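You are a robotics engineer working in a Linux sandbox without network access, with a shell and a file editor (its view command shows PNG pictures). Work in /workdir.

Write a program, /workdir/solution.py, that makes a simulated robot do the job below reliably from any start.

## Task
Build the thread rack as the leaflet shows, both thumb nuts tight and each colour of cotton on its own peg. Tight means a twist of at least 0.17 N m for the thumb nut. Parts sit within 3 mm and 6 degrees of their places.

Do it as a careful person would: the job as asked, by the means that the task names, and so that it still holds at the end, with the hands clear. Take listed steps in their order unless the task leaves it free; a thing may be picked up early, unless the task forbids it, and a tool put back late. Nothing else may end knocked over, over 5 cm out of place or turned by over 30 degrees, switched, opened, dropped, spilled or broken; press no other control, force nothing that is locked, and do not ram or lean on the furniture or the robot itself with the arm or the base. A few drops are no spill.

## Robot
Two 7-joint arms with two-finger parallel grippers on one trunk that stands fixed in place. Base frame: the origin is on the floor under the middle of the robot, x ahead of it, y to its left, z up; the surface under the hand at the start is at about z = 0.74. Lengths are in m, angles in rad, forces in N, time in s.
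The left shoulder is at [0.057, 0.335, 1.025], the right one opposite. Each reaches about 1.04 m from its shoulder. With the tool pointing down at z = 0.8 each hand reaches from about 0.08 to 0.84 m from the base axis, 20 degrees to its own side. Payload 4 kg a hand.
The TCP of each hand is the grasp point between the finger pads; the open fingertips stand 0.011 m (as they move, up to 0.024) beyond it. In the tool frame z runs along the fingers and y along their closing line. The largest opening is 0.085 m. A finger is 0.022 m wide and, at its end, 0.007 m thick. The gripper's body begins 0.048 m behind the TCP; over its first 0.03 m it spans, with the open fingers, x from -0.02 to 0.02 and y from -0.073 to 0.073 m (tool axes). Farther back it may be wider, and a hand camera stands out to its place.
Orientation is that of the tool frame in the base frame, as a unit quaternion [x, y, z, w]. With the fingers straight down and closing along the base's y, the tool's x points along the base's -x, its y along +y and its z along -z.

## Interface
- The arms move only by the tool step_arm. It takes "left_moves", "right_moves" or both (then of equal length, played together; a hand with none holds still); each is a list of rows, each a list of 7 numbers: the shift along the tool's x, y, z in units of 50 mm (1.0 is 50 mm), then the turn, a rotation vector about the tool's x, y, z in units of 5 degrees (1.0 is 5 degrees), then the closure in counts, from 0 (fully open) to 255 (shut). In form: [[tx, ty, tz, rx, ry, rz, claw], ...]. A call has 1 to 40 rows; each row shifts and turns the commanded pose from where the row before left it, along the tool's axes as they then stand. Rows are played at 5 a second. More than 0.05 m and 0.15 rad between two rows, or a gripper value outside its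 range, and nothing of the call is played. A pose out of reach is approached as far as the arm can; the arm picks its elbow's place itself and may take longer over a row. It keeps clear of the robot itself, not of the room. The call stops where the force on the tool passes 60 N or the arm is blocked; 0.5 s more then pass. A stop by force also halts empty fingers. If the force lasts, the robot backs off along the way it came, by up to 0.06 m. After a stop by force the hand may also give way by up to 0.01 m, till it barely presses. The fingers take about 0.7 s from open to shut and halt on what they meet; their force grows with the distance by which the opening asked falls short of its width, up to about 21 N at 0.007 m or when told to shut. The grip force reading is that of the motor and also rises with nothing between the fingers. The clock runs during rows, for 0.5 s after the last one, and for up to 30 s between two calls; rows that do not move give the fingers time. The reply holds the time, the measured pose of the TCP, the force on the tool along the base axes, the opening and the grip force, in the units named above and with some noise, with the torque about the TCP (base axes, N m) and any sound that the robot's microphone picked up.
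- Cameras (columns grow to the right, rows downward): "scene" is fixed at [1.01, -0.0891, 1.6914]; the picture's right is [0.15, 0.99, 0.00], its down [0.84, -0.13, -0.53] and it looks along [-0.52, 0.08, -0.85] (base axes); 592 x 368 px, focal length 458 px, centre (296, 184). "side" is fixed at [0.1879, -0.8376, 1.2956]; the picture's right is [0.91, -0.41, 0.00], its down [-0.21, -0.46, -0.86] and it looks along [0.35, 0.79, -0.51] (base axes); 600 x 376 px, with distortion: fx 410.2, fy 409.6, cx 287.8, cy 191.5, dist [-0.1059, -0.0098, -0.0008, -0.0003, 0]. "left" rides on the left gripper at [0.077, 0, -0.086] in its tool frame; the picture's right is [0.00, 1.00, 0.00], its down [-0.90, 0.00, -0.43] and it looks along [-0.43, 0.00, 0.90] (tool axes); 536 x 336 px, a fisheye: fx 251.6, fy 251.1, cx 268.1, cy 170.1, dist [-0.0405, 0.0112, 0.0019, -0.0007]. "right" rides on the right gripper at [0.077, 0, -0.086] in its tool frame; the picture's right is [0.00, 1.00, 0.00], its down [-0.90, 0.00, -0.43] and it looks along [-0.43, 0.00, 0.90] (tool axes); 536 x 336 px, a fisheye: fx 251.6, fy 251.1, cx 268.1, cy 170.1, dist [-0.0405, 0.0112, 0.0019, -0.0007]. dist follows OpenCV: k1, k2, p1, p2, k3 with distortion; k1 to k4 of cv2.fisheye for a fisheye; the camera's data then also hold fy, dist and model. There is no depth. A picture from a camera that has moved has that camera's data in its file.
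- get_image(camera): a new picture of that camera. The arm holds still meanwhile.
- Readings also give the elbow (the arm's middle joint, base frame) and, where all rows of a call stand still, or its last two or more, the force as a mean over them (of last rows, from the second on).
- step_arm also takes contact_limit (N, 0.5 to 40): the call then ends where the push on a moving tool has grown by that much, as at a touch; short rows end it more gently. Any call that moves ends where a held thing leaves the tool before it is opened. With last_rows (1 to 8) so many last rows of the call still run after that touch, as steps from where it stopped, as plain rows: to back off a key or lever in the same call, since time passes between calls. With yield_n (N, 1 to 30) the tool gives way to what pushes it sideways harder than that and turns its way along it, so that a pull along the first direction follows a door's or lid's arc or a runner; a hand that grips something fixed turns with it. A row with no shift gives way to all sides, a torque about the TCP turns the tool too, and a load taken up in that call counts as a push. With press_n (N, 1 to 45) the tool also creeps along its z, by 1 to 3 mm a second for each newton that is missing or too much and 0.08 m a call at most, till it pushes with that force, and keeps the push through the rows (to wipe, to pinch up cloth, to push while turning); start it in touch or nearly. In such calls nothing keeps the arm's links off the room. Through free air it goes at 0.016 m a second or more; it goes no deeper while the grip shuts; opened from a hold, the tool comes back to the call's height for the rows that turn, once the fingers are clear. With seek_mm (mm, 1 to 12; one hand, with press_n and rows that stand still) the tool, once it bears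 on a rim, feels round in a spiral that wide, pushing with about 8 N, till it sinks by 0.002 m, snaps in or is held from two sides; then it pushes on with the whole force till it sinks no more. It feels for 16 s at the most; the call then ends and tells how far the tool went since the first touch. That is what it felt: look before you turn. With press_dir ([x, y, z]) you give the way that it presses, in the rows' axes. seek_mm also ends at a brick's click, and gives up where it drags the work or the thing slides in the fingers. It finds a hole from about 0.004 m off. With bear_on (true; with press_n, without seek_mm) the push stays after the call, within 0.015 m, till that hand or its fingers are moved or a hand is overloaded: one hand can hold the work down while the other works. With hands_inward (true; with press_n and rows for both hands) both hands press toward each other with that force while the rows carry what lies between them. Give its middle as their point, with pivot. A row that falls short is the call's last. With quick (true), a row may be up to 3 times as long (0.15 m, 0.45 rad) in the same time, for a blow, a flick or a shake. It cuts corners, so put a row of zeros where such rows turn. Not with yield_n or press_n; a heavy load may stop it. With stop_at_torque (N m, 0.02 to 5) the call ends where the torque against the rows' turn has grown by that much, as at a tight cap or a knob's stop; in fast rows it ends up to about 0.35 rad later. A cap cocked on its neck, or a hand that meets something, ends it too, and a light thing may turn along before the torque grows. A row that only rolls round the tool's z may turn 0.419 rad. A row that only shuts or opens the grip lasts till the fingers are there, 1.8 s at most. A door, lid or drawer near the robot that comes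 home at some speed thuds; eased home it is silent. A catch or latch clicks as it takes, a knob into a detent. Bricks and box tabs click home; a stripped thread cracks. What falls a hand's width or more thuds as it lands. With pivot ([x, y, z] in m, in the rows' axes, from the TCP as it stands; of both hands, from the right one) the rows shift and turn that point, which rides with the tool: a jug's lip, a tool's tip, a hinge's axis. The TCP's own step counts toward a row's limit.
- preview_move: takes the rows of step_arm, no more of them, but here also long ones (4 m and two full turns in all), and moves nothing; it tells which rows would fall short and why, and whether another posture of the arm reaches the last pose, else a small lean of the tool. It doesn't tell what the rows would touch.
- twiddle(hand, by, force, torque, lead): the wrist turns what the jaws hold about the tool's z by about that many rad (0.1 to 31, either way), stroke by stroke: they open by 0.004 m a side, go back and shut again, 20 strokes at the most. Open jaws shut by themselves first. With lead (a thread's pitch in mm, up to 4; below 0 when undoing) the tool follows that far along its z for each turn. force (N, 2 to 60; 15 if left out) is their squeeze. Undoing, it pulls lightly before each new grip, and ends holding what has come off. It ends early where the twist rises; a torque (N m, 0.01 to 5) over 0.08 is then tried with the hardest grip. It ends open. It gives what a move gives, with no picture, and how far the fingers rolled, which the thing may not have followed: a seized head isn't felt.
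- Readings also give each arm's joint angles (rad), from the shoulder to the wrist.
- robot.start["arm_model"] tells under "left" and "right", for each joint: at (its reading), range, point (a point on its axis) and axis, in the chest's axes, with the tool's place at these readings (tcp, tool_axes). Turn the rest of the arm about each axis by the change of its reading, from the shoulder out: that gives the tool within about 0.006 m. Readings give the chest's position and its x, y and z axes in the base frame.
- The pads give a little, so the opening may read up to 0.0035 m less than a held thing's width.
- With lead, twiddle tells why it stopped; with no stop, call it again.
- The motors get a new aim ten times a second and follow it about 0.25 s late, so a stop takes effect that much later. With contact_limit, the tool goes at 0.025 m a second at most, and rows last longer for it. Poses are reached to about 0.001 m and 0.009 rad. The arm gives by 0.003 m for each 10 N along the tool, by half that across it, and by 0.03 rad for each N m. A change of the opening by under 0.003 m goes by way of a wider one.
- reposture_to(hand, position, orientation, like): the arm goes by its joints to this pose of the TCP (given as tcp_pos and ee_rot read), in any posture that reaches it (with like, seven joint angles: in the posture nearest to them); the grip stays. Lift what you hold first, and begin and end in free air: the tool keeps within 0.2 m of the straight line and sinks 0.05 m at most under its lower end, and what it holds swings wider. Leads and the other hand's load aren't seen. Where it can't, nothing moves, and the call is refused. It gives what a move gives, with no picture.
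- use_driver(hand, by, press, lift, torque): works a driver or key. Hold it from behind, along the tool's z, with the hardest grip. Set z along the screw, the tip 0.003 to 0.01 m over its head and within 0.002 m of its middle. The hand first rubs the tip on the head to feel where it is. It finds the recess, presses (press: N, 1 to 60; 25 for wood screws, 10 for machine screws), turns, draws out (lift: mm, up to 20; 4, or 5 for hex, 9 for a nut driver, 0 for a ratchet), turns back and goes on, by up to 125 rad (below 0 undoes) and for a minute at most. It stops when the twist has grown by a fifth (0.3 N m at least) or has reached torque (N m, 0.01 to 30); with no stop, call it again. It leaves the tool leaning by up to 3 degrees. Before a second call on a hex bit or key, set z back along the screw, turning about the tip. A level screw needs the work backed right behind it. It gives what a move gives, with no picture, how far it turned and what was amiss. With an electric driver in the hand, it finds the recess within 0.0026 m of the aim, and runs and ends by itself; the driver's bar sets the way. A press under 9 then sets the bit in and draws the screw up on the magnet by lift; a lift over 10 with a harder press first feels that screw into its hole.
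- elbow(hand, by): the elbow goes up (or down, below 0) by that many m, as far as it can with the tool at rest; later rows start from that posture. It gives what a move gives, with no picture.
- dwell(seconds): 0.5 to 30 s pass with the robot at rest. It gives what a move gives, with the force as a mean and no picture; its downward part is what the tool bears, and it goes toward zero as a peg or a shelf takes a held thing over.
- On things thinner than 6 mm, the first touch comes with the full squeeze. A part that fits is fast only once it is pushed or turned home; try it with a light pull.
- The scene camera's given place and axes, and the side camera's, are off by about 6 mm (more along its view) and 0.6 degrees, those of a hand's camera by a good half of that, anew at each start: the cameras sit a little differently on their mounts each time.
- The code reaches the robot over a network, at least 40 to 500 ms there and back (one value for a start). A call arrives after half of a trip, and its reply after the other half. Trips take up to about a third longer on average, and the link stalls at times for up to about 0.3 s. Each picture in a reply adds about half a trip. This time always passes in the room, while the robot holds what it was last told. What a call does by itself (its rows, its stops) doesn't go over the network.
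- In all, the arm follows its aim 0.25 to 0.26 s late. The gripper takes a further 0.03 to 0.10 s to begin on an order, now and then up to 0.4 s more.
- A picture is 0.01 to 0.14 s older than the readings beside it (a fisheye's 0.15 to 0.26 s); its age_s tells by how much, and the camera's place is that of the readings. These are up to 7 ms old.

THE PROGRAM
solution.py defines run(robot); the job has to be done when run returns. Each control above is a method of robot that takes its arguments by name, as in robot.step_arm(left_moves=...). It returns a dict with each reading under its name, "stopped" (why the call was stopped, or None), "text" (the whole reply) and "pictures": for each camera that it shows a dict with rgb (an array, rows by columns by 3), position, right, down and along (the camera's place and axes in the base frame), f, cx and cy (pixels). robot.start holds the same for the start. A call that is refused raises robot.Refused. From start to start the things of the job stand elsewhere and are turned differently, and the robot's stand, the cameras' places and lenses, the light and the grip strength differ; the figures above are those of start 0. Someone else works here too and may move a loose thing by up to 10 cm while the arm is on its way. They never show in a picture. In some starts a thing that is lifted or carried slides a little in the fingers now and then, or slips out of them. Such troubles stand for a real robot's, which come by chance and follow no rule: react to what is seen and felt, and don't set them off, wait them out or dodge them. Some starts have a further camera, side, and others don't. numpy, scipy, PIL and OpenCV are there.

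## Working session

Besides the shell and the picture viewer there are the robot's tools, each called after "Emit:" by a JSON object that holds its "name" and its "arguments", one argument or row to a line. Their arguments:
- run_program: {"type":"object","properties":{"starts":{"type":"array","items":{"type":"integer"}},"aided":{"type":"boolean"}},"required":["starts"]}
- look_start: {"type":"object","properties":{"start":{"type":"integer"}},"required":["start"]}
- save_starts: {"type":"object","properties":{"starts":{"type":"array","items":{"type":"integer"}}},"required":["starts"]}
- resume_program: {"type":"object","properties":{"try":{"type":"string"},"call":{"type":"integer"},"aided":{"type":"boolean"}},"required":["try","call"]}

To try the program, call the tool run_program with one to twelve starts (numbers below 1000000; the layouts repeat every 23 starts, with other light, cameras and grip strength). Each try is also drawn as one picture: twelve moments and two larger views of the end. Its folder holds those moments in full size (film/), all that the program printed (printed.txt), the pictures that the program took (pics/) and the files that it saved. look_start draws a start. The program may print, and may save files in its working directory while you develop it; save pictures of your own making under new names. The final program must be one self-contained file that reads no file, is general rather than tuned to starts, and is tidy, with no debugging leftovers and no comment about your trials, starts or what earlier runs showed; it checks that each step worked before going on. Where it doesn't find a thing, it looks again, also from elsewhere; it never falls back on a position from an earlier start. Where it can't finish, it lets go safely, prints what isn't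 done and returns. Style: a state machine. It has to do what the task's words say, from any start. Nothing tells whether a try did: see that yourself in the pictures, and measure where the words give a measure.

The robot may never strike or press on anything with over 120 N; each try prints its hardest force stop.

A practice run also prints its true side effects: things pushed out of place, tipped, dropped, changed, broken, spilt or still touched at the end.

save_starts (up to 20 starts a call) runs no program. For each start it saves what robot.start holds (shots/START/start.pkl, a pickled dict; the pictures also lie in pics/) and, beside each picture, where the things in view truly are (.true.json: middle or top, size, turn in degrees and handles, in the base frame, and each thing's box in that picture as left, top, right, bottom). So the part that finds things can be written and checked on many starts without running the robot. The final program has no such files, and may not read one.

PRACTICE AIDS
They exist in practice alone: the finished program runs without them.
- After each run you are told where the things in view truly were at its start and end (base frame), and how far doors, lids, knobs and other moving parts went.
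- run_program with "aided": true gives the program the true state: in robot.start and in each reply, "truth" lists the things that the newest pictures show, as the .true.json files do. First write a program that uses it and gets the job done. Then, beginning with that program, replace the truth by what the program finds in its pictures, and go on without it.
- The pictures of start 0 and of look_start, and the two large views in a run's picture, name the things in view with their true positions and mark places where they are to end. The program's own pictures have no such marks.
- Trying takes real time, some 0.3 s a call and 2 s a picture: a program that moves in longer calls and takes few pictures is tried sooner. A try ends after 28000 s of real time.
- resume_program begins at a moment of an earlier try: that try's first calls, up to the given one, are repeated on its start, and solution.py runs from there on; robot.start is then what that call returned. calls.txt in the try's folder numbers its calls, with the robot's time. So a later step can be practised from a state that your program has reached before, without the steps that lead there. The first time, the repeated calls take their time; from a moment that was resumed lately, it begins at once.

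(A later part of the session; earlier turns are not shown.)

```bash
cd /workdir && ls && wc -l src/*
```

```text
build.py
dev
mont.py
pics
runs
shots
solution.py
src
start0
truth.py
up.py
v
   120 src/00_head.py
     7 src/01_dbg.py
   139 src/10_solids.py
   165 src/20_parts.py
   202 src/30_vision.py
    99 src/32_search.py
    69 src/33_colours.py
   160 src/34_finding.py
   207 src/40_arm.py
   266 src/50_motion.py
   269 src/60_grasps.py
    74 src/65_steps.py
   381 src/70_handling.py
   344 src/80_job.py
  2502 total
```

```bash
cd /workdir && cat src/80_job*
```

```text
# ---------------------------------------------------------------- the job

KIT = {SIDE: 2, RAIL: 3, BAR: 1, REEL: 12, NUT: 2}
LOOKOUTS = ((0.6, 0.36), (0.1, 0.56), (-0.3, 0.62), (-0.7, 0.45), (0.0, 0.36))
PATIENCE = 8


class Job:
    """The state machine: each state is a method that returns the next state, or None at the end."""

    def __init__(self, robot):
        self.rig = Rig(robot)
        self.rack = Rack(self.rig)
        self.step, self.move, self.stroke = self.rack.steps[0], None, None
        self.views, self.sought, self.amiss = [], None, []

    def run(self, state=None):
        state = state or self.unfold
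        while state:
            self.snapshot(state)  # DBG
            try:
                state = state()
            except Trouble as trouble:
                state = self.recovery(trouble)

    # getting to know the table

    def unfold(self):
        """Brings both arms up and out to the sides, elbows up."""
        for hand in self.rig.hands:
            hand.follow(hand.raised(hand.aim[None], 1.15 - hand.aim[2, 3]))
        for hand in self.rig.hands:
            hand.reposture(hand.berth)
        return self.look_round

    def look_round(self):
        """Finds the large things from high up."""
        rig, again = self.rig, self.step.failures
        rig.floor = TABLE + 0.25
        for hand in rig.hands:
            for bearing, distance in LOOKOUTS:
                hand.go(hand.stance((bearing + 0.15 * np.sin(2 * again)) * np.sign(hand.shoulder[1]), distance, 1.16, 0.5))
                self.views.append(hand.look())
            hand.park()
        rig.things = find_layout(self.views)
        if not rig.all(BASE) or len(rig.all(BOARD)) < 2 and again < 2:
            raise Trouble("the base and the kit's boards were not all found")
        self.step.part = rig.all(BASE)[0]
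        self.step.part.placed, self.sought = True, self.step.part
        rig.floor = TABLE + (0.04 if len(rig.all(SIDE)) == 2 else 0.15)
        return self.survey

    def tour(self, points, distance=0.27):
        """Views of the points, each by the hand that it suits; views of the same point differ."""
        views = []
        owners = [min(self.rig.hands, key=lambda hand: hand.handicap(point) + 0.3 * (not hand.other.is_parked)) for point in points]
        for hand in sorted(self.rig.hands, key=lambda hand: hand.is_parked):
            views += self.visit(hand, [point for point, owner in zip(points, owners) if owner is hand], distance)
        return views

    def visit(self, hand, points, distance):
        """Views of the points by one hand; a point that it cannot get at is left out."""
        views, earlier = [], []
        for point in points:
            hand.other.park()
            pose = hand.outlook(point, distance, [pose for seen, pose in earlier if np.allclose(seen, point)])
            if pose is not None:
                earlier.append((point, pose))
                try:
                    hand.go(pose)
                except Blocked as blocked:
                    note("visit", blocked)  # DBG
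                    continue
                views.append(hand.look())
        return views

    def survey(self):
        """Calibrates the cameras on the base and the boards, and finds all the parts."""
        rig = self.rig
        corners = np.vstack([apply(thing.pose, thing.shape.corners) for thing in rig.all(BASE, BOARD)])
        points, views = raster(area_round(corners, 0), 0.15), []
        owners = [min(rig.hands, key=lambda hand: hand.handicap(point)) for point in points]
        for hand in rig.hands[::-1]:
            views += self.visit(hand, [self.step.part.centre] * 6 + [point for point, owner in zip(points, owners) if owner is hand], 0.27)
        adjust(rig.all(BASE, BOARD, SIDE), self.views + views, rig.things)
        balance(views, rig.things)
        mark_slots(rig.things)
        rig.things += find_pins(views, rig.things)
        rig.area = area_round(corners, 0.11)
        self.take_stock(views, rig.area)
        self.views = views
        return self.look_closer

    def look_closer(self):
        """Looks again at the doubtful parts, and all over the table if any are missing."""
        rig = self.rig
        doubtful = [thing for thing in rig.all(RAIL, BAR, REEL, NUT) if is_doubtful(thing, self.views)]
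        points = [thing.centre for thing in doubtful for _ in range(2)] + list(self.all_over() if self.missing() else [])
        if points:
            views = self.views + self.lookout(points)
            rig.things = [thing for thing in rig.things if thing not in doubtful]
            for reel in rig.all(REEL):
                reel.colour = ""
            self.take_stock(views, Solid(rig.area.pose, rig.area.half + 0.03), doubtful)
        rig.ground = Delaunay(np.vstack([apply(thing.pose, thing.shape.middle + 0.9 * (thing.shape.corners - thing.shape.middle))
                                         for thing in rig.things if thing.shape is not LEAFLET])[:, :2])
        rig.floor, self.views, self.step.done = TABLE, [], True
        return self.choose

    def all_over(self):
        """Points that cover the table, other ones each time."""
        area = self.rig.area
        return raster(Solid(area.pose, area.half - 0.06), 0.17) + 0.04 * heading(2.4 * self.step.failures)

    def missing(self):
        held = [hand.load.thing.shape for hand in self.rig.hands if hand.load]
        counts = {shape: count - len(self.rig.all(shape)) - held.count(shape) for shape, count in KIT.items()}
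        return {shape: count for shape, count in counts.items() if count}

    def take_stock(self, views, area, guesses=(), doubtful=True):
        """Strikes off the loose parts that the views no longer show, and finds the missing ones in the area."""
        rig, sweep = self.rig, Sweep(views, area)
        for thing in rig.all(*KIT):
            near = [view for view in views_on(thing.centre, views, 4) if np.linalg.norm(view.pose[:3, 3] - thing.centre) < 0.35]
            if not thing.placed and len(near) > 1 and not confirm(thing, near, rig.things) and thing.seen > 60:
                rig.things.remove(thing)
        for shape, count in self.missing().items():
            found = find(shape, count, sweep, rig.things, [guess for guess in guesses if guess.shape is shape], doubtful)
            rig.things += found
            note("found", shape.name, count, [(round(t.score, 2), (t.centre / MM).astype(int).tolist(), int(np.degrees(tilt_of(t.pose)))) for t in found])  # DBG
        named = {reel.colour for reel in rig.all(REEL)}
        name_colours([reel for reel in rig.all(REEL) if not reel.colour], [name for name in COTTONS if name not in named],
                     views, rig.things)

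    def lookout(self, points):
        """Views of the points, taken from high enough to clear a side whose place is not known."""
        self.rig.floor = TABLE + 0.17 * (SIDE in self.missing() or self.sought.shape is SIDE)
        try:
            return self.tour(points)
        finally:
            self.rig.floor = TABLE

    def search_near(self):
        """Looks for a thing round the place where it was last seen."""
        rig, sought = self.rig, self.sought
        centre = np.r_[sought.centre[:2], TABLE + 0.02]
        around = [centre + 0.07 * heading(self.step.failures + 2 * np.pi * index / 5) for index in range(5)]
        self.views = self.lookout([sought.centre] * 2 + around)
        rig.things = [thing for thing in rig.things if thing is not sought]
        self.take_stock(self.views, Solid(frame(centre), np.array([0.2, 0.2, 0.1])), round_about(sought), doubtful=False)
        return self.search_all if self.missing() else self.choose

    def search_all(self):
        """Looks for what is missing all over the table."""
        area = self.rig.area
        self.take_stock(self.views + self.lookout(self.all_over()), Solid(area.pose, area.half + 0.1), round_about(self.sought))
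        self.views = []
        return self.choose

    def search_base(self):
        """Finds the rack again after it has been moved."""
        rig, base = self.rig, self.rack.steps[0].part
        riders = [thing for thing in rig.things if thing.placed and thing is not base]
        others = [thing for thing in rig.things if not thing.placed]
        rig.floor = TABLE + 0.16
        views = self.tour([base.centre] * 4, 0.4)
        rig.floor = TABLE
        sweep = Sweep(views, Solid(frame(base.centre), np.array([0.3, 0.3, 0.1])), 3 * MM)
        trials = [Thing(BASE, base.pose), *sweep.propose(BASE, RESTS[BASE][0], 5)]
        found = best_of([fit(trial, views, others, LEVEL) for trial in trials], 1, [], 0.3)
        if not found:
            raise Lost(base)
        change = found[0].pose @ inverse(base.pose)
        for part in (base, *riders):
            part.pose = change @ part.pose
        return self.place if self.move and self.move.hand.load else self.choose

    # building

    def choose(self):
        """Takes the first step of the leaflet that is not done."""
        if self.step.done:
            self.rig.shunned = []
        self.step = next((step for step in self.rack.steps if not step.done), self.rack.steps[-1])
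        if self.step.inspect_first or self.step.done:
            return self.inspect
        return self.start_screwing if self.step.part else self.plan

    def inspect(self):
        """Looks the rack over from several sides, and takes up again a step whose part is out of place."""
        steps = self.rack.steps
        points = [apply(side.goal, np.array([0, y, z]) * MM) for side in steps[1:3]
                  for y, z in ((STUD_Y, POST_TOP), (STUD_Y, POST_TOP), STEPS[1])]
        self.amiss = self.rack.review(self.tour(points, 0.24))
        for step in self.amiss[::-1]:
            if step.shape is not NUT and not any(other.part and step in other.below for other in steps):
                thing, self.step = step.part, step
                step.done, step.part, thing.placed = False, None, False
                raise Lost(thing, "is out of place")
        for step in steps[-2:]:
            if step.done and step.misses(step.part.pose)[0, 2] > 3 * MM:
                step.done, self.step = False, step
                raise Trouble(f"the {step.name} stands too high")
        self.step.inspect_first = False
        return self.finish if self.step.done else self.choose

    def plan(self):
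        step = self.step
        things = [thing for thing in self.rig.all(step.shape) if not thing.placed and thing.colour == step.colour]
        if not things:
            raise Missing(f"no {step.name} is in sight")
        alike = [other for other in self.rack.steps if (other.shape, other.colour) == (step.shape, step.colour)]
        self.move = plan(self.rig, things, [other.goal for other in alike if not other.part])
        if self.move is None:
            raise Missing(f"no way was found to carry the {step.name}")
        note("plan", step.name, self.move.hand.name, self.move.cost, "pitch", np.degrees(np.pi - tilt_of(self.move.grasp)), "grip", (inverse(self.move.thing.pose) @ self.move.grasp)[:3, 3] / MM, "from", self.move.thing.centre / MM, "stop", None if self.move.stop is None else self.move.stop[:3, 3] / MM)  # DBG
        return self.pick

    def pick(self):
        if not take(self.move):
            return self.plan
        return self.place if self.move.stop is None else self.stop_over

    def stop_over(self):
        """Sets the part down so that it can be taken in a better hold."""
        set_down(self.move.hand, self.move.stop)
        self.step.failures += 0.5
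        return self.plan

    def place(self):
        Fitting(self.rack, self.move.hand, self.step).run()
        return self.check

    def check(self):
        """Lets go of the part and sees that it sits in its place."""
        rack, step, thing = self.rack, self.step, self.move.thing
        if not (rack.accept(step, thing, [release(self.move.hand)], 0.45)
                or rack.accept(step, thing, self.tour([thing.centre] * 3), 0.33)):
            raise Lost(thing, "does not sit in its place")
        step.done = step.shape is not NUT
        return self.choose

    def start_screwing(self):
        """Chooses how to turn the nut, and takes the open fingers down round it."""
        step = self.step
        stroke = cheapest(stroke for hand in self.rig.hands for stroke in strokes_of(hand, step))
        if stroke is None:
            raise Trouble(f"no hand can turn the {step.name}")
        hand, first = stroke.hand, stroke.angles[:1]
        note("stroke", hand.name, stroke.cost, np.degrees(stroke.angles[[0, -1]]), "pitch", np.degrees(np.pi - tilt_of(stroke.grip)), stroke.grip[:3, 3] / MM)  # DBG
        approach(hand, stroke.poses(first)[0], NUT_JAWS, step.part)
        self.rack.locate([hand.look()], step)
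        self.stroke = stroke
        if not reach_down(hand, stroke.poses(first)[0]):
            raise Trouble(f"the fingers did not get round the {step.name}")
        return self.run_down

    def run_down(self):
        """Runs the nut down the free part of its thread with a light grip."""
        stroke, turned, resisted_before = self.stroke, 0.0, False
        while turned < 2 * np.pi * FREE_TURNS:
            angle, resisted = stroke.turn_nut(NUT_JAWS[0] - 4 * MM, SNUG, stroke.angles, **stroke.brisk)
            stroke.swing_back()
            if resisted and resisted_before:
                break
            turned, resisted_before = turned + max(angle, 0.5), resisted
        return self.tighten

    def tighten(self):
        """Turns the nut slowly with a firm grip; it is tight once it resists a fresh grip from the start."""
        stroke, turned, resisted_before = self.stroke, 0.0, False
        while turned < 8 * np.pi:
            angle, resisted = stroke.turn_nut(0, TIGHT - 0.02 * min(self.step.failures, 3), stroke.angles[:10], turning=0.07)
            if resisted and resisted_before and angle < 0.7:
                for _ in range(2):  # DBG
                    stroke.hand.follow(stroke.poses([stroke.reached() - 0.1]), turning=0.04, rest=0)  # DBG
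                    readings = [stroke.hand.reading("torque")[2]] + [stroke.hand.rig.call("dwell", seconds=0.5)[stroke.hand.name + "_torque"][2] for _ in range(3)]  # DBG
                    note("PROOF", np.array(readings) * 100, np.degrees(stroke.angles[0] - stroke.reached()), stroke.hand.reading("grip_force"))  # DBG
                self.step.done = True
                return self.leave_nut
            stroke.swing_back()
            turned, resisted_before = turned + max(angle, 1), resisted
        raise Trouble(f"the {self.step.name} turns without getting tight")

    def leave_nut(self):
        stroke, self.stroke = self.stroke, None
        let_go(stroke.hand, NUT_JAWS)
        return self.choose

    # troubles, and the end

    def recovery(self, trouble):
        """The state that deals with a trouble."""
        print(f"{self.step.name}: {trouble}")
        note("TROUBLE", trouble)  # DBG
        rig, hand = self.rig, self.move and self.move.hand
        rig.shunned, rig.attempt = rig.shunned + rig.attempt, []
        self.step.failures += 1
        if self.step.failures > PATIENCE:
            return self.finish
        if not self.rack.steps[0].done:
            return self.look_round
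        if self.stroke:
            return self.leave_nut
        if hand and hand.load and not is_gripping(hand, hand.load.jaws):
            self.sought, hand.load = hand.load.below(hand.pose), None
            return self.search_near
        if isinstance(trouble, Lost) and trouble.thing.shape is BASE:
            return self.search_base
        if hand and hand.load:
            return self.unload
        if isinstance(trouble, Lost):
            self.sought = trouble.thing
            return self.search_near
        return self.search_all if isinstance(trouble, Missing) else self.choose

    def unload(self):
        """Sets down the part that could not be placed, so that it can be taken anew."""
        set_down(self.move.hand, nearest_rest(self.move.hand))
        return self.choose

    def finish(self):
        """Lets go, takes the hands clear and tells how the job stands."""
        for hand in sorted(self.rig.hands, key=lambda hand: hand.is_parked):
            try:
                if self.stroke:
                    self.leave_nut()
                if hand.load and is_gripping(hand, hand.load.jaws):
                    self.unload()
            except Trouble as trouble:
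                print(trouble)
            try:
                hand.park()
            except Trouble as trouble:
                print(trouble)
        left = [step.name for step in self.rack.steps if not step.done or step in self.amiss]
        print("Not done, or not in place: " + ", ".join(left) if left else "The rack is built and both thumb nuts are tight.")
        return None


def run(robot):
    Job(robot).run()
```

```bash
cd /workdir && cat src/70_handling.py
```

```text
# ---------------------------------------------------------------- handling

TOUCH = 2.5


class Lost(Trouble):
    """A thing is not where it was thought to be."""

    def __init__(self, thing, why="is not where it was"):
        super().__init__(f"the {thing} {why}")
        self.thing = thing


STILL = leeway((1, 1, 1e-3), (1e-5, 1e-5, 0.015))


def confirm(thing, views, others):
    """Whether a loose thing is still about where it was; if so, its pose is brought up to date."""
    others = [other for other in others if other is not thing]
    still = fit(Thing(thing.shape, thing.pose), views, others, STILL, (3, 2))
    moved = fit(Thing(thing.shape, thing.pose), views, others, LEVEL)
    seen = moved if moved.score > still.score + 0.06 else still
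    note("confirm", thing, still.score, moved.score, seen.seen, deviation(thing.pose, seen.pose, shape=thing.shape))  # DBG
    thing.seen = seen.seen
    if seen.score >= 0.28:
        thing.pose = seen.pose
    return seen.score >= 0.28


def clear_of(hand, grasp, thing):
    """The lowest pose over the grasp at which the open hand is well clear of the thing."""
    poses = np.concatenate([hand.raised(backed_off(grasp)[None], lift) for lift in LIFTS[:8]])
    gaps, _ = hand.clearance(poses, hand.own_body(), Solids(thing.solids))
    return poses[np.argmax(np.where(np.isfinite(hand.strain(poses)), np.minimum(gaps, 0.012), -1))]


def approach(hand, grasp, jaws, thing):
    """Takes the open hand to just over the thing."""
    hand.other.park()
    if hand.is_twisted:
        hand.start_afresh()
    hand.rig.attempt, hand.claw = [(hand, grasp)], claw_for(jaws[1])
    hand.go(clear_of(hand, grasp, thing))


def reach_down(hand, grasp):
    """Lowers the open fingers round a thing; False if they meet something."""
    if not hand.is_at(backed_off(grasp), 8 * MM, 0.1):
        hand.go(backed_off(grasp))
    stopped = hand.follow([backed_off(grasp, 0.85 * HOVER), grasp], 5 * MM, contact_limit=4)
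    note("down", stopped, deviation(grasp, hand.pose, grasp), hand.force)  # DBG
    if not stopped and not hand.is_at(grasp, 1.5 * MM, 0.015):
        hand.aim = hand.pose
        hand.follow([grasp], MM, contact_limit=4)
        note("  homed", deviation(grasp, hand.pose, grasp), hand.force)  # DBG
    return hand.is_at(grasp, 3 * MM)


def let_go(hand, jaws):
    """Opens the fingers and draws them back."""
    hand.set_opening(jaws[1])
    hand.load = None
    hand.follow([backed_off(hand.aim)], 8 * MM)


def is_gripping(hand, jaws):
    return -4 * MM < hand.opening - jaws[0] < 2 * MM


def take(move):
    """Takes up the thing; False if it has shifted so that the grasp must be chosen anew."""
    hand, thing, rig = move.hand, move.thing, move.hand.rig
    grip = inverse(thing.pose) @ move.grasp
    approach(hand, move.grasp, move.jaws, thing)
    if not confirm(thing, [hand.look()], rig.things):
        raise Lost(thing)
    grasp = thing.pose @ grip
    if gap(grasp, move.grasp)[0] > 4 * MM or gap(grasp, move.grasp)[1] > 0.15:
        return False
    reached = reach_down(hand, grasp)
    if reached:
        hand.shut()
    note("shut", hand.opening / MM, hand.force)  # DBG
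    if not reached or not is_gripping(hand, move.jaws):
        let_go(hand, move.jaws)
        raise Lost(thing, "could not be grasped")
    stray = inverse(hand.pose) @ grasp
    hold = frame(stray[:3, 3] * [1, 0, 1]) @ turn(rotation_vector(stray) * Y) @ inverse(grip)
    hand.load = Load(thing, move.jaws, hold, hand.pose[2, :3])
    rig.things.remove(thing)
    stopped = hand.follow([shifted(hand.aim, HOVER * Z)], 6 * MM)
    if stopped not in (None, SHORT) or not is_gripping(hand, move.jaws):
        raise Trouble(f"the {thing} did not come up")
    hand.look()
    return True


def attitude_for(hand, goal):
    """Which of the load's like attitudes at the goal suits the hand best, as it is held."""
    load = hand.load
    options = Options(hand, load.thing, goal, load.grips)
    if not len(agree(options)[0]):
        return None
    return inverse(goal) @ options.best(0) @ load.hold


def lower(hand, target, marks):
    """Lowers the load through marks (height over the target, length of a row) till it touches; returns its height."""
    heights, steps = np.array(marks).T
    stopped = hand.follow([shifted(target, height * Z) for height in heights], steps, contact_limit=TOUCH)
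    note("lower", stopped and stopped[:30], deviation(target, hand.pose), hand.force, hand.reading("torque") * 100)  # DBG
    if not is_gripping(hand, hand.load.jaws):
        raise Trouble(f"the {hand.load.thing} has left the fingers")
    return hand.pose[2, 3] - target[2, 3]


def release(hand):
    """Leaves the load where it is, and returns a view of it from above."""
    thing, jaws, grasp = hand.load.thing, hand.load.jaws, hand.pose
    thing.pose = grasp @ hand.load.hold
    hand.rig.things.append(thing)
    let_go(hand, jaws)
    clear = clear_of(hand, grasp, thing)
    if not hand.is_at(clear, 8 * MM, 0.1):
        hand.go(clear)
    return hand.look()


def nearest_rest(hand):
    """The nearest resting place at which the hand can leave its load, or else the place that it came from."""
    load = hand.load
    places = resting_places(hand.rig, load.thing)
    places = places[np.argsort(np.linalg.norm(places[:, :3, 3] - hand.pose[:3, 3], axis=1))[:900:3]]
    cost = ease(hand, load.thing, places, load.grips) + 5 * np.linalg.norm(places[:, :3, 3] - hand.pose[:3, 3], axis=1)
    return next((place for place in places[np.argsort(cost)[:40]] if attitude_for(hand, place) is not None), load.origin)


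def set_down(hand, place):
    """Sets the load down at a resting place."""
    thing, attitude = hand.load.thing, attitude_for(hand, place)
    pose = place if attitude is None else place @ attitude
    hand.rig.attempt = [(hand, pose @ inverse(hand.load.hold))]
    hand.go(hand.raised((pose @ inverse(hand.load.hold))[None], 0.04)[0])
    hand.look()
    lower(hand, pose @ inverse(hand.load.hold), [(0.03, 4 * MM), (4 * MM, 4 * MM), (-8 * MM, MM)])
    view = release(hand)
    thing.pose = pose
    if not confirm(thing, [view], hand.rig.things):
        raise Lost(thing)


# ---------------------------------------------------------------- the rack

# How far a part may sit from where it was last seen: millimetres and radians in its own axes.
PLAY = {SIDE: ((0.5, 0.5, 0.1), (0.001, 0.01, 0.004)), RAIL: ((1, 0.7, 0.3), (0.01, 0.003, 0.006)),
        BAR: ((1.5, 0.7, 0.3), (0.01, 0.003, 0.006)), REEL: ((1, 1, 0.5), (0.02, 0.02, 0.01)),
        NUT: ((1, 1, 2), (0.02, 0.02, 0.01))}
SEATING = ((2, 2, 4), (0.04, 0.04, 0.02))


class Rack:
    """The steps of the leaflet, and the parts that stand so far."""

    def __init__(self, rig):
        self.rig, self.steps, self.views = rig, leaflet_steps(), []

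    def resting_on(self, step):
        return [other.part for other in self.steps if other.part and step in other.below and len(other.below) == 1]

    def refit(self, step, freedom, reaches=(3, 2)):
        part, before = step.part, step.part.pose
        fit(part, self.views, self.rig.things, leeway(*freedom, part.pose, part.centre), reaches, self.resting_on(step))
        note("  refit", step.name, part.score, part.seen, deviation(before, part.pose, before), "off", step.misses(part.pose).ravel() / MM)  # DBG

    def locate(self, views, step):
        """Finds the rack as a whole in the views, and then the parts that this step rests on."""
        self.views = views
        base, *riders = parts = [other.part for other in self.steps if other.part]
        before = [part.pose for part in parts]
        fit(base, views, self.rig.things, leeway((3, 3, 1e-3), (1e-5, 1e-5, 0.02)), riders=riders)
        note("locate", base.score, base.seen, deviation(before[0], base.pose, shape=BASE))  # DBG
        if base.score < 0.28:
            for part, pose in zip(parts, before):
                part.pose = pose
            raise Lost(base)
        for below in step.below:
            if below.part is not base:
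                self.refit(below, PLAY[below.shape])

    def sits(self, step, least):
        """Whether the newest views show the step's part in its place, with at least this score."""
        part = step.part
        astray = fit(Thing(part.shape, part.pose), self.views, [other for other in self.rig.things if other is not part],
                     leeway(*SEATING, part.pose, part.centre))
        self.refit(step, PLAY[step.shape])
        note("  astray", astray.score, step.misses(astray.pose).ravel() / MM)  # DBG
        if astray.score > part.score + 0.05 and not step.is_met_by(astray.pose):
            return False
        return part.score >= least and step.is_met_by(part.pose)

    def accept(self, step, thing, views, least):
        """Counts the thing as part of the rack if the views show it in its place; a nut may still stand high."""
        self.locate(views, step)
        before, step.part = thing.pose, thing
        thing.pose = step.goal @ frame((step.shape is NUT) * np.clip(step.misses(before)[0, 2], 0, 6 * MM) * Z)
        thing.placed = self.sits(step, least)
        if not thing.placed:
            step.part, thing.pose = None, before
        return thing.placed

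    def review(self, views):
        """Brings every part's pose up to date; returns the steps whose parts are plainly out of place."""
        self.locate(views, self.steps[0])
        return [step for step in self.steps[1:] if step.part and not self.sits(step, 0.28) and step.part.seen > 80]


class Fitting:
    """Feels a load into its place, end by end, with light pecks where the opening is likeliest to be."""

    OVER, STROKE, CAUGHT, PECKS = 3 * MM, 9 * MM, 2.5 * MM, 12
    GRID = np.stack(np.meshgrid(*[np.arange(-4, 4.1, 0.25)] * 2, indexing="ij"), axis=-1)

    def __init__(self, rack, hand, step):
        self.rack, self.hand, self.step, self.joint = rack, hand, step, JOINTS[step.shape]
        self.attitude, self.depth = attitude_for(hand, step.goal), self.joint.depth * MM
        if self.attitude is None:
            raise Trouble(f"the {step.name} cannot go into its place as it is held")
        hand.rig.attempt = [(hand, step.goal @ self.attitude @ inverse(hand.load.hold))]
        near_camera = (self.attitude @ inverse(hand.load.hold) @ frame(0.01 * X))[:3, 3]
        self.order = np.argsort(np.linalg.norm(self.joint.ends * MM - near_camera, axis=1))
        self.ends = self.joint.ends[self.order] * MM
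        self.along = unit(self.ends[-1] - self.ends[0])
        spread = np.sum(self.GRID ** 2, axis=-1)
        self.beliefs = [np.exp(-spread / 1.3) + 0.05 * np.exp(-spread / 6) for _ in self.ends]

    def tool_pose(self, offsets):
        """The tool's pose at which the ends stand so far from their places."""
        ends = self.ends + offsets
        tilted = frame(ends[0]) @ turn(np.cross(self.along, unit(ends[-1] - ends[0]))) @ frame(-self.ends[0])
        return self.step.goal @ tilted @ self.attitude @ inverse(self.hand.load.hold)

    def at_heights(self, offsets, heights):
        return self.tool_pose(np.c_[offsets[:, :2], np.broadcast_to(heights, len(offsets))])

    def look(self):
        """Where the ends stand, by a new picture."""
        hand = self.hand
        if not is_gripping(hand, hand.load.jaws):
            raise Trouble(f"the {hand.load.thing} has left the fingers")
        self.rack.locate([*self.rack.views[-1:], hand.look()], self.step)
        return self.step.misses(hand.load.thing.pose)[self.order]

    def hover(self):
        """Brings the load to just over its place, the first end lowest."""
        hand, level, self.rack.views = self.hand, 0 * self.ends, []
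        heights = self.depth + self.STROKE * np.arange(len(self.ends))
        hand.go(hand.raised(self.at_heights(level, heights)[None], 0.03)[0])
        self.look()
        hand.follow([self.at_heights(level, heights + 8 * MM)], 5 * MM, contact_limit=TOUCH)
        return self.look()

    def peck(self, end, offsets):
        """Tries to get this end in, while the ends before it stay in; returns where they all stand then."""
        hand, window, belief = self.hand, np.array(self.joint.windows[end]), self.beliefs[end]
        inset = self.joint.insets[end] * MM * self.along * (1 if end == 0 else -1)
        chance = ndimage.gaussian_filter(belief, 0.6 * window / 0.25, mode="constant")
        aims = offsets.copy()
        aims[end:] = inset + np.r_[self.GRID.reshape(-1, 2)[chance.argmax()], 0] * MM
        aims += ((aims[end] - aims) @ self.along)[:, None] * self.along
        over = self.depth + self.OVER + self.STROKE * np.maximum(np.arange(len(aims)) - end, -1)
        hand.follow([self.at_heights(offsets, over), self.at_heights(aims, over)], 2 * MM, contact_limit=10)
        stopped = hand.follow([self.at_heights(aims, over - self.STROKE * (np.arange(len(aims)) >= end))], 0.8 * MM,
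                              contact_limit=5 if len(aims) == 1 else 3)
        offsets = self.look()
        note("PECK", self.step.name, end, aims[end, :2] / MM, "->", offsets.ravel() / MM, "stop" if stopped else "free", hand.force)  # DBG
        if self.outside(offsets)[end]:
            belief *= 1 - 0.9 * np.exp(-np.sum(((self.GRID - (offsets[end] - inset)[:2] / MM) / window) ** 2, axis=-1) ** 2)
        return offsets

    def outside(self, offsets):
        """Which ends are not in: one that is barely below its rim counts only if it is near its place."""
        sunk, astray = self.depth - offsets[:, 2], np.abs(offsets[:, :2]) / MM > np.array(self.joint.windows[:len(offsets)]) + 1.2
        return (sunk < self.CAUGHT) | (sunk < 1.7 * self.CAUGHT) & astray.any(axis=1)

    def push(self, offsets):
        """Pushes the load straight down to its seat; returns where its ends stand then."""
        self.hand.follow([self.at_heights(offsets, height) for height in (min(offsets[:, 2].min(), 3 * MM), -1.5 * MM)],
                         np.array([3 * MM, MM]), contact_limit=8)
        offsets = self.look()
        note("HOME", self.step.name, offsets.ravel() / MM, self.hand.force)  # DBG
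        return offsets

    def feel_thread(self, offsets):
        """Lowers a nut till it rests on the start of its thread."""
        stopped = self.hand.follow([self.at_heights(offsets, MM)], 0.8 * MM, contact_limit=4)
        height = self.step.misses(self.hand.pose @ self.hand.load.hold)[0, 2]
        note("THREAD", bool(stopped), height / MM, self.hand.force)  # DBG
        if not stopped or height < 3 * MM:
            raise Trouble(f"the {self.step.name} is not on its stud")

    def run(self):
        offsets = self.hover()
        for _ in range(self.PECKS * len(self.ends)):
            if self.outside(offsets).any():
                offsets = self.peck(np.argmax(self.outside(offsets)), offsets)
            elif self.step.shape is NUT:
                return self.feel_thread(offsets)
            elif offsets[:, 2].max() > 2 * MM:
                offsets = self.push(offsets)
            else:
                return None
        raise Trouble(f"the {self.step.name} did not go into its place")


# ---------------------------------------------------------------- screwing

NUT_JAWS, THREAD = np.array([26, 35]) * MM, 1 * MM
SNUG, TIGHT, FREE_TURNS = 0.15, 0.27, 6


@dataclass
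class Stroke:
    """A clockwise turn of a hand round the stud: its grip on the nut, and the angles that it passes."""
    cost: float
    hand: Hand
    nut: Thing
    grip: np.ndarray
    angles: np.ndarray

    def poses(self, angles):
        """The tool's poses at these angles, going down with the thread."""
        return [level_frame(self.nut.pose[:3, 3] + THREAD * (angle - self.angles[0]) / (2 * np.pi) * Z, angle) @ self.grip
                for angle in angles]

    def reached(self):
        """The angle at which the hand stands."""
        middle = self.angles.mean()
        return middle + wrapped(yaw_of(self.hand.pose @ inverse(self.grip)) - middle)

    @property
    def brisk(self):
        """How fast the hand may turn: fastest where only its wrist rolls."""
        return dict(turning=0.38, quick=True) if tilt_of(self.grip) > 3.1 else {}

    def turn_nut(self, opening, torque, angles, **pace):
        """Grips the nut and turns it; returns the angle turned, and whether the torque ended the stroke."""
        hand = self.hand
        hand.claw = claw_for(opening)
        stopped = hand.follow(self.poses(angles[1:]), rest=0, wait=1, stop_at_torque=torque, **pace)
        note("turned", torque, stopped and stopped[:90], hand.opening / MM, hand.force, hand.reading("torque") * 100, np.degrees(self.angles[0] - self.reached()), hand.rig.reply.get("sound"))  # DBG
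        if not is_gripping(hand, NUT_JAWS) or stopped and "torque" not in stopped:
            raise Trouble(f"the {self.nut} could not be turned: {stopped}")
        return self.angles[0] - self.reached(), bool(stopped)

    def swing_back(self):
        hand = self.hand
        hand.claw = claw_for(NUT_JAWS[1])
        angles = np.linspace(self.reached(), self.angles[0], len(self.angles))
        if hand.follow(self.poses(angles), wait=1, **self.brisk):
            raise Trouble(f"the {hand.name} hand could not swing back")


def strokes_of(hand, step):
    """For each slant of the tool, the longest strokes that the hand can make round the step's stud."""
    grips = grips_of(NUT)
    grips = grips[grips.jaws[:, 1] > NUT_JAWS[1] - MM]
    slants = np.round(np.degrees(np.arctan2(grips.poses[:, 0, 2], -grips.poses[:, 2, 2])))
    grips = grips[np.concatenate([np.flatnonzero(slants == slant)[np.argsort(grips.costs[slants == slant])[:3]]
                                  for slant in np.unique(slants[np.abs(slants) < 80])])]
    options = Options(hand, step.part, frame(step.goal[:3, 3]), grips)
    options.weigh(*np.nonzero(~options.exact), whole=True)
    for grip, hold, poses, costs in zip(grips.poses, grips.costs, options.poses, options.cost):
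        rolls = hand.posture(poses)[2]
        for first in np.flatnonzero(np.isfinite(costs)):
            turns = (first - np.arange(NUT.turns)) % NUT.turns
            smooth = np.isfinite(costs[turns[1:]]) & (np.abs(np.diff(rolls[turns])) < 0.6)
            for count in range(2, 2 + int(np.cumprod(smooth).sum())):
                angles = (first - np.arange(count)) * 2 * np.pi / NUT.turns
                yield Stroke(hold + costs[turns[:count]].max() + 10 / np.ptp(angles), hand, step.part, grip, angles)
```

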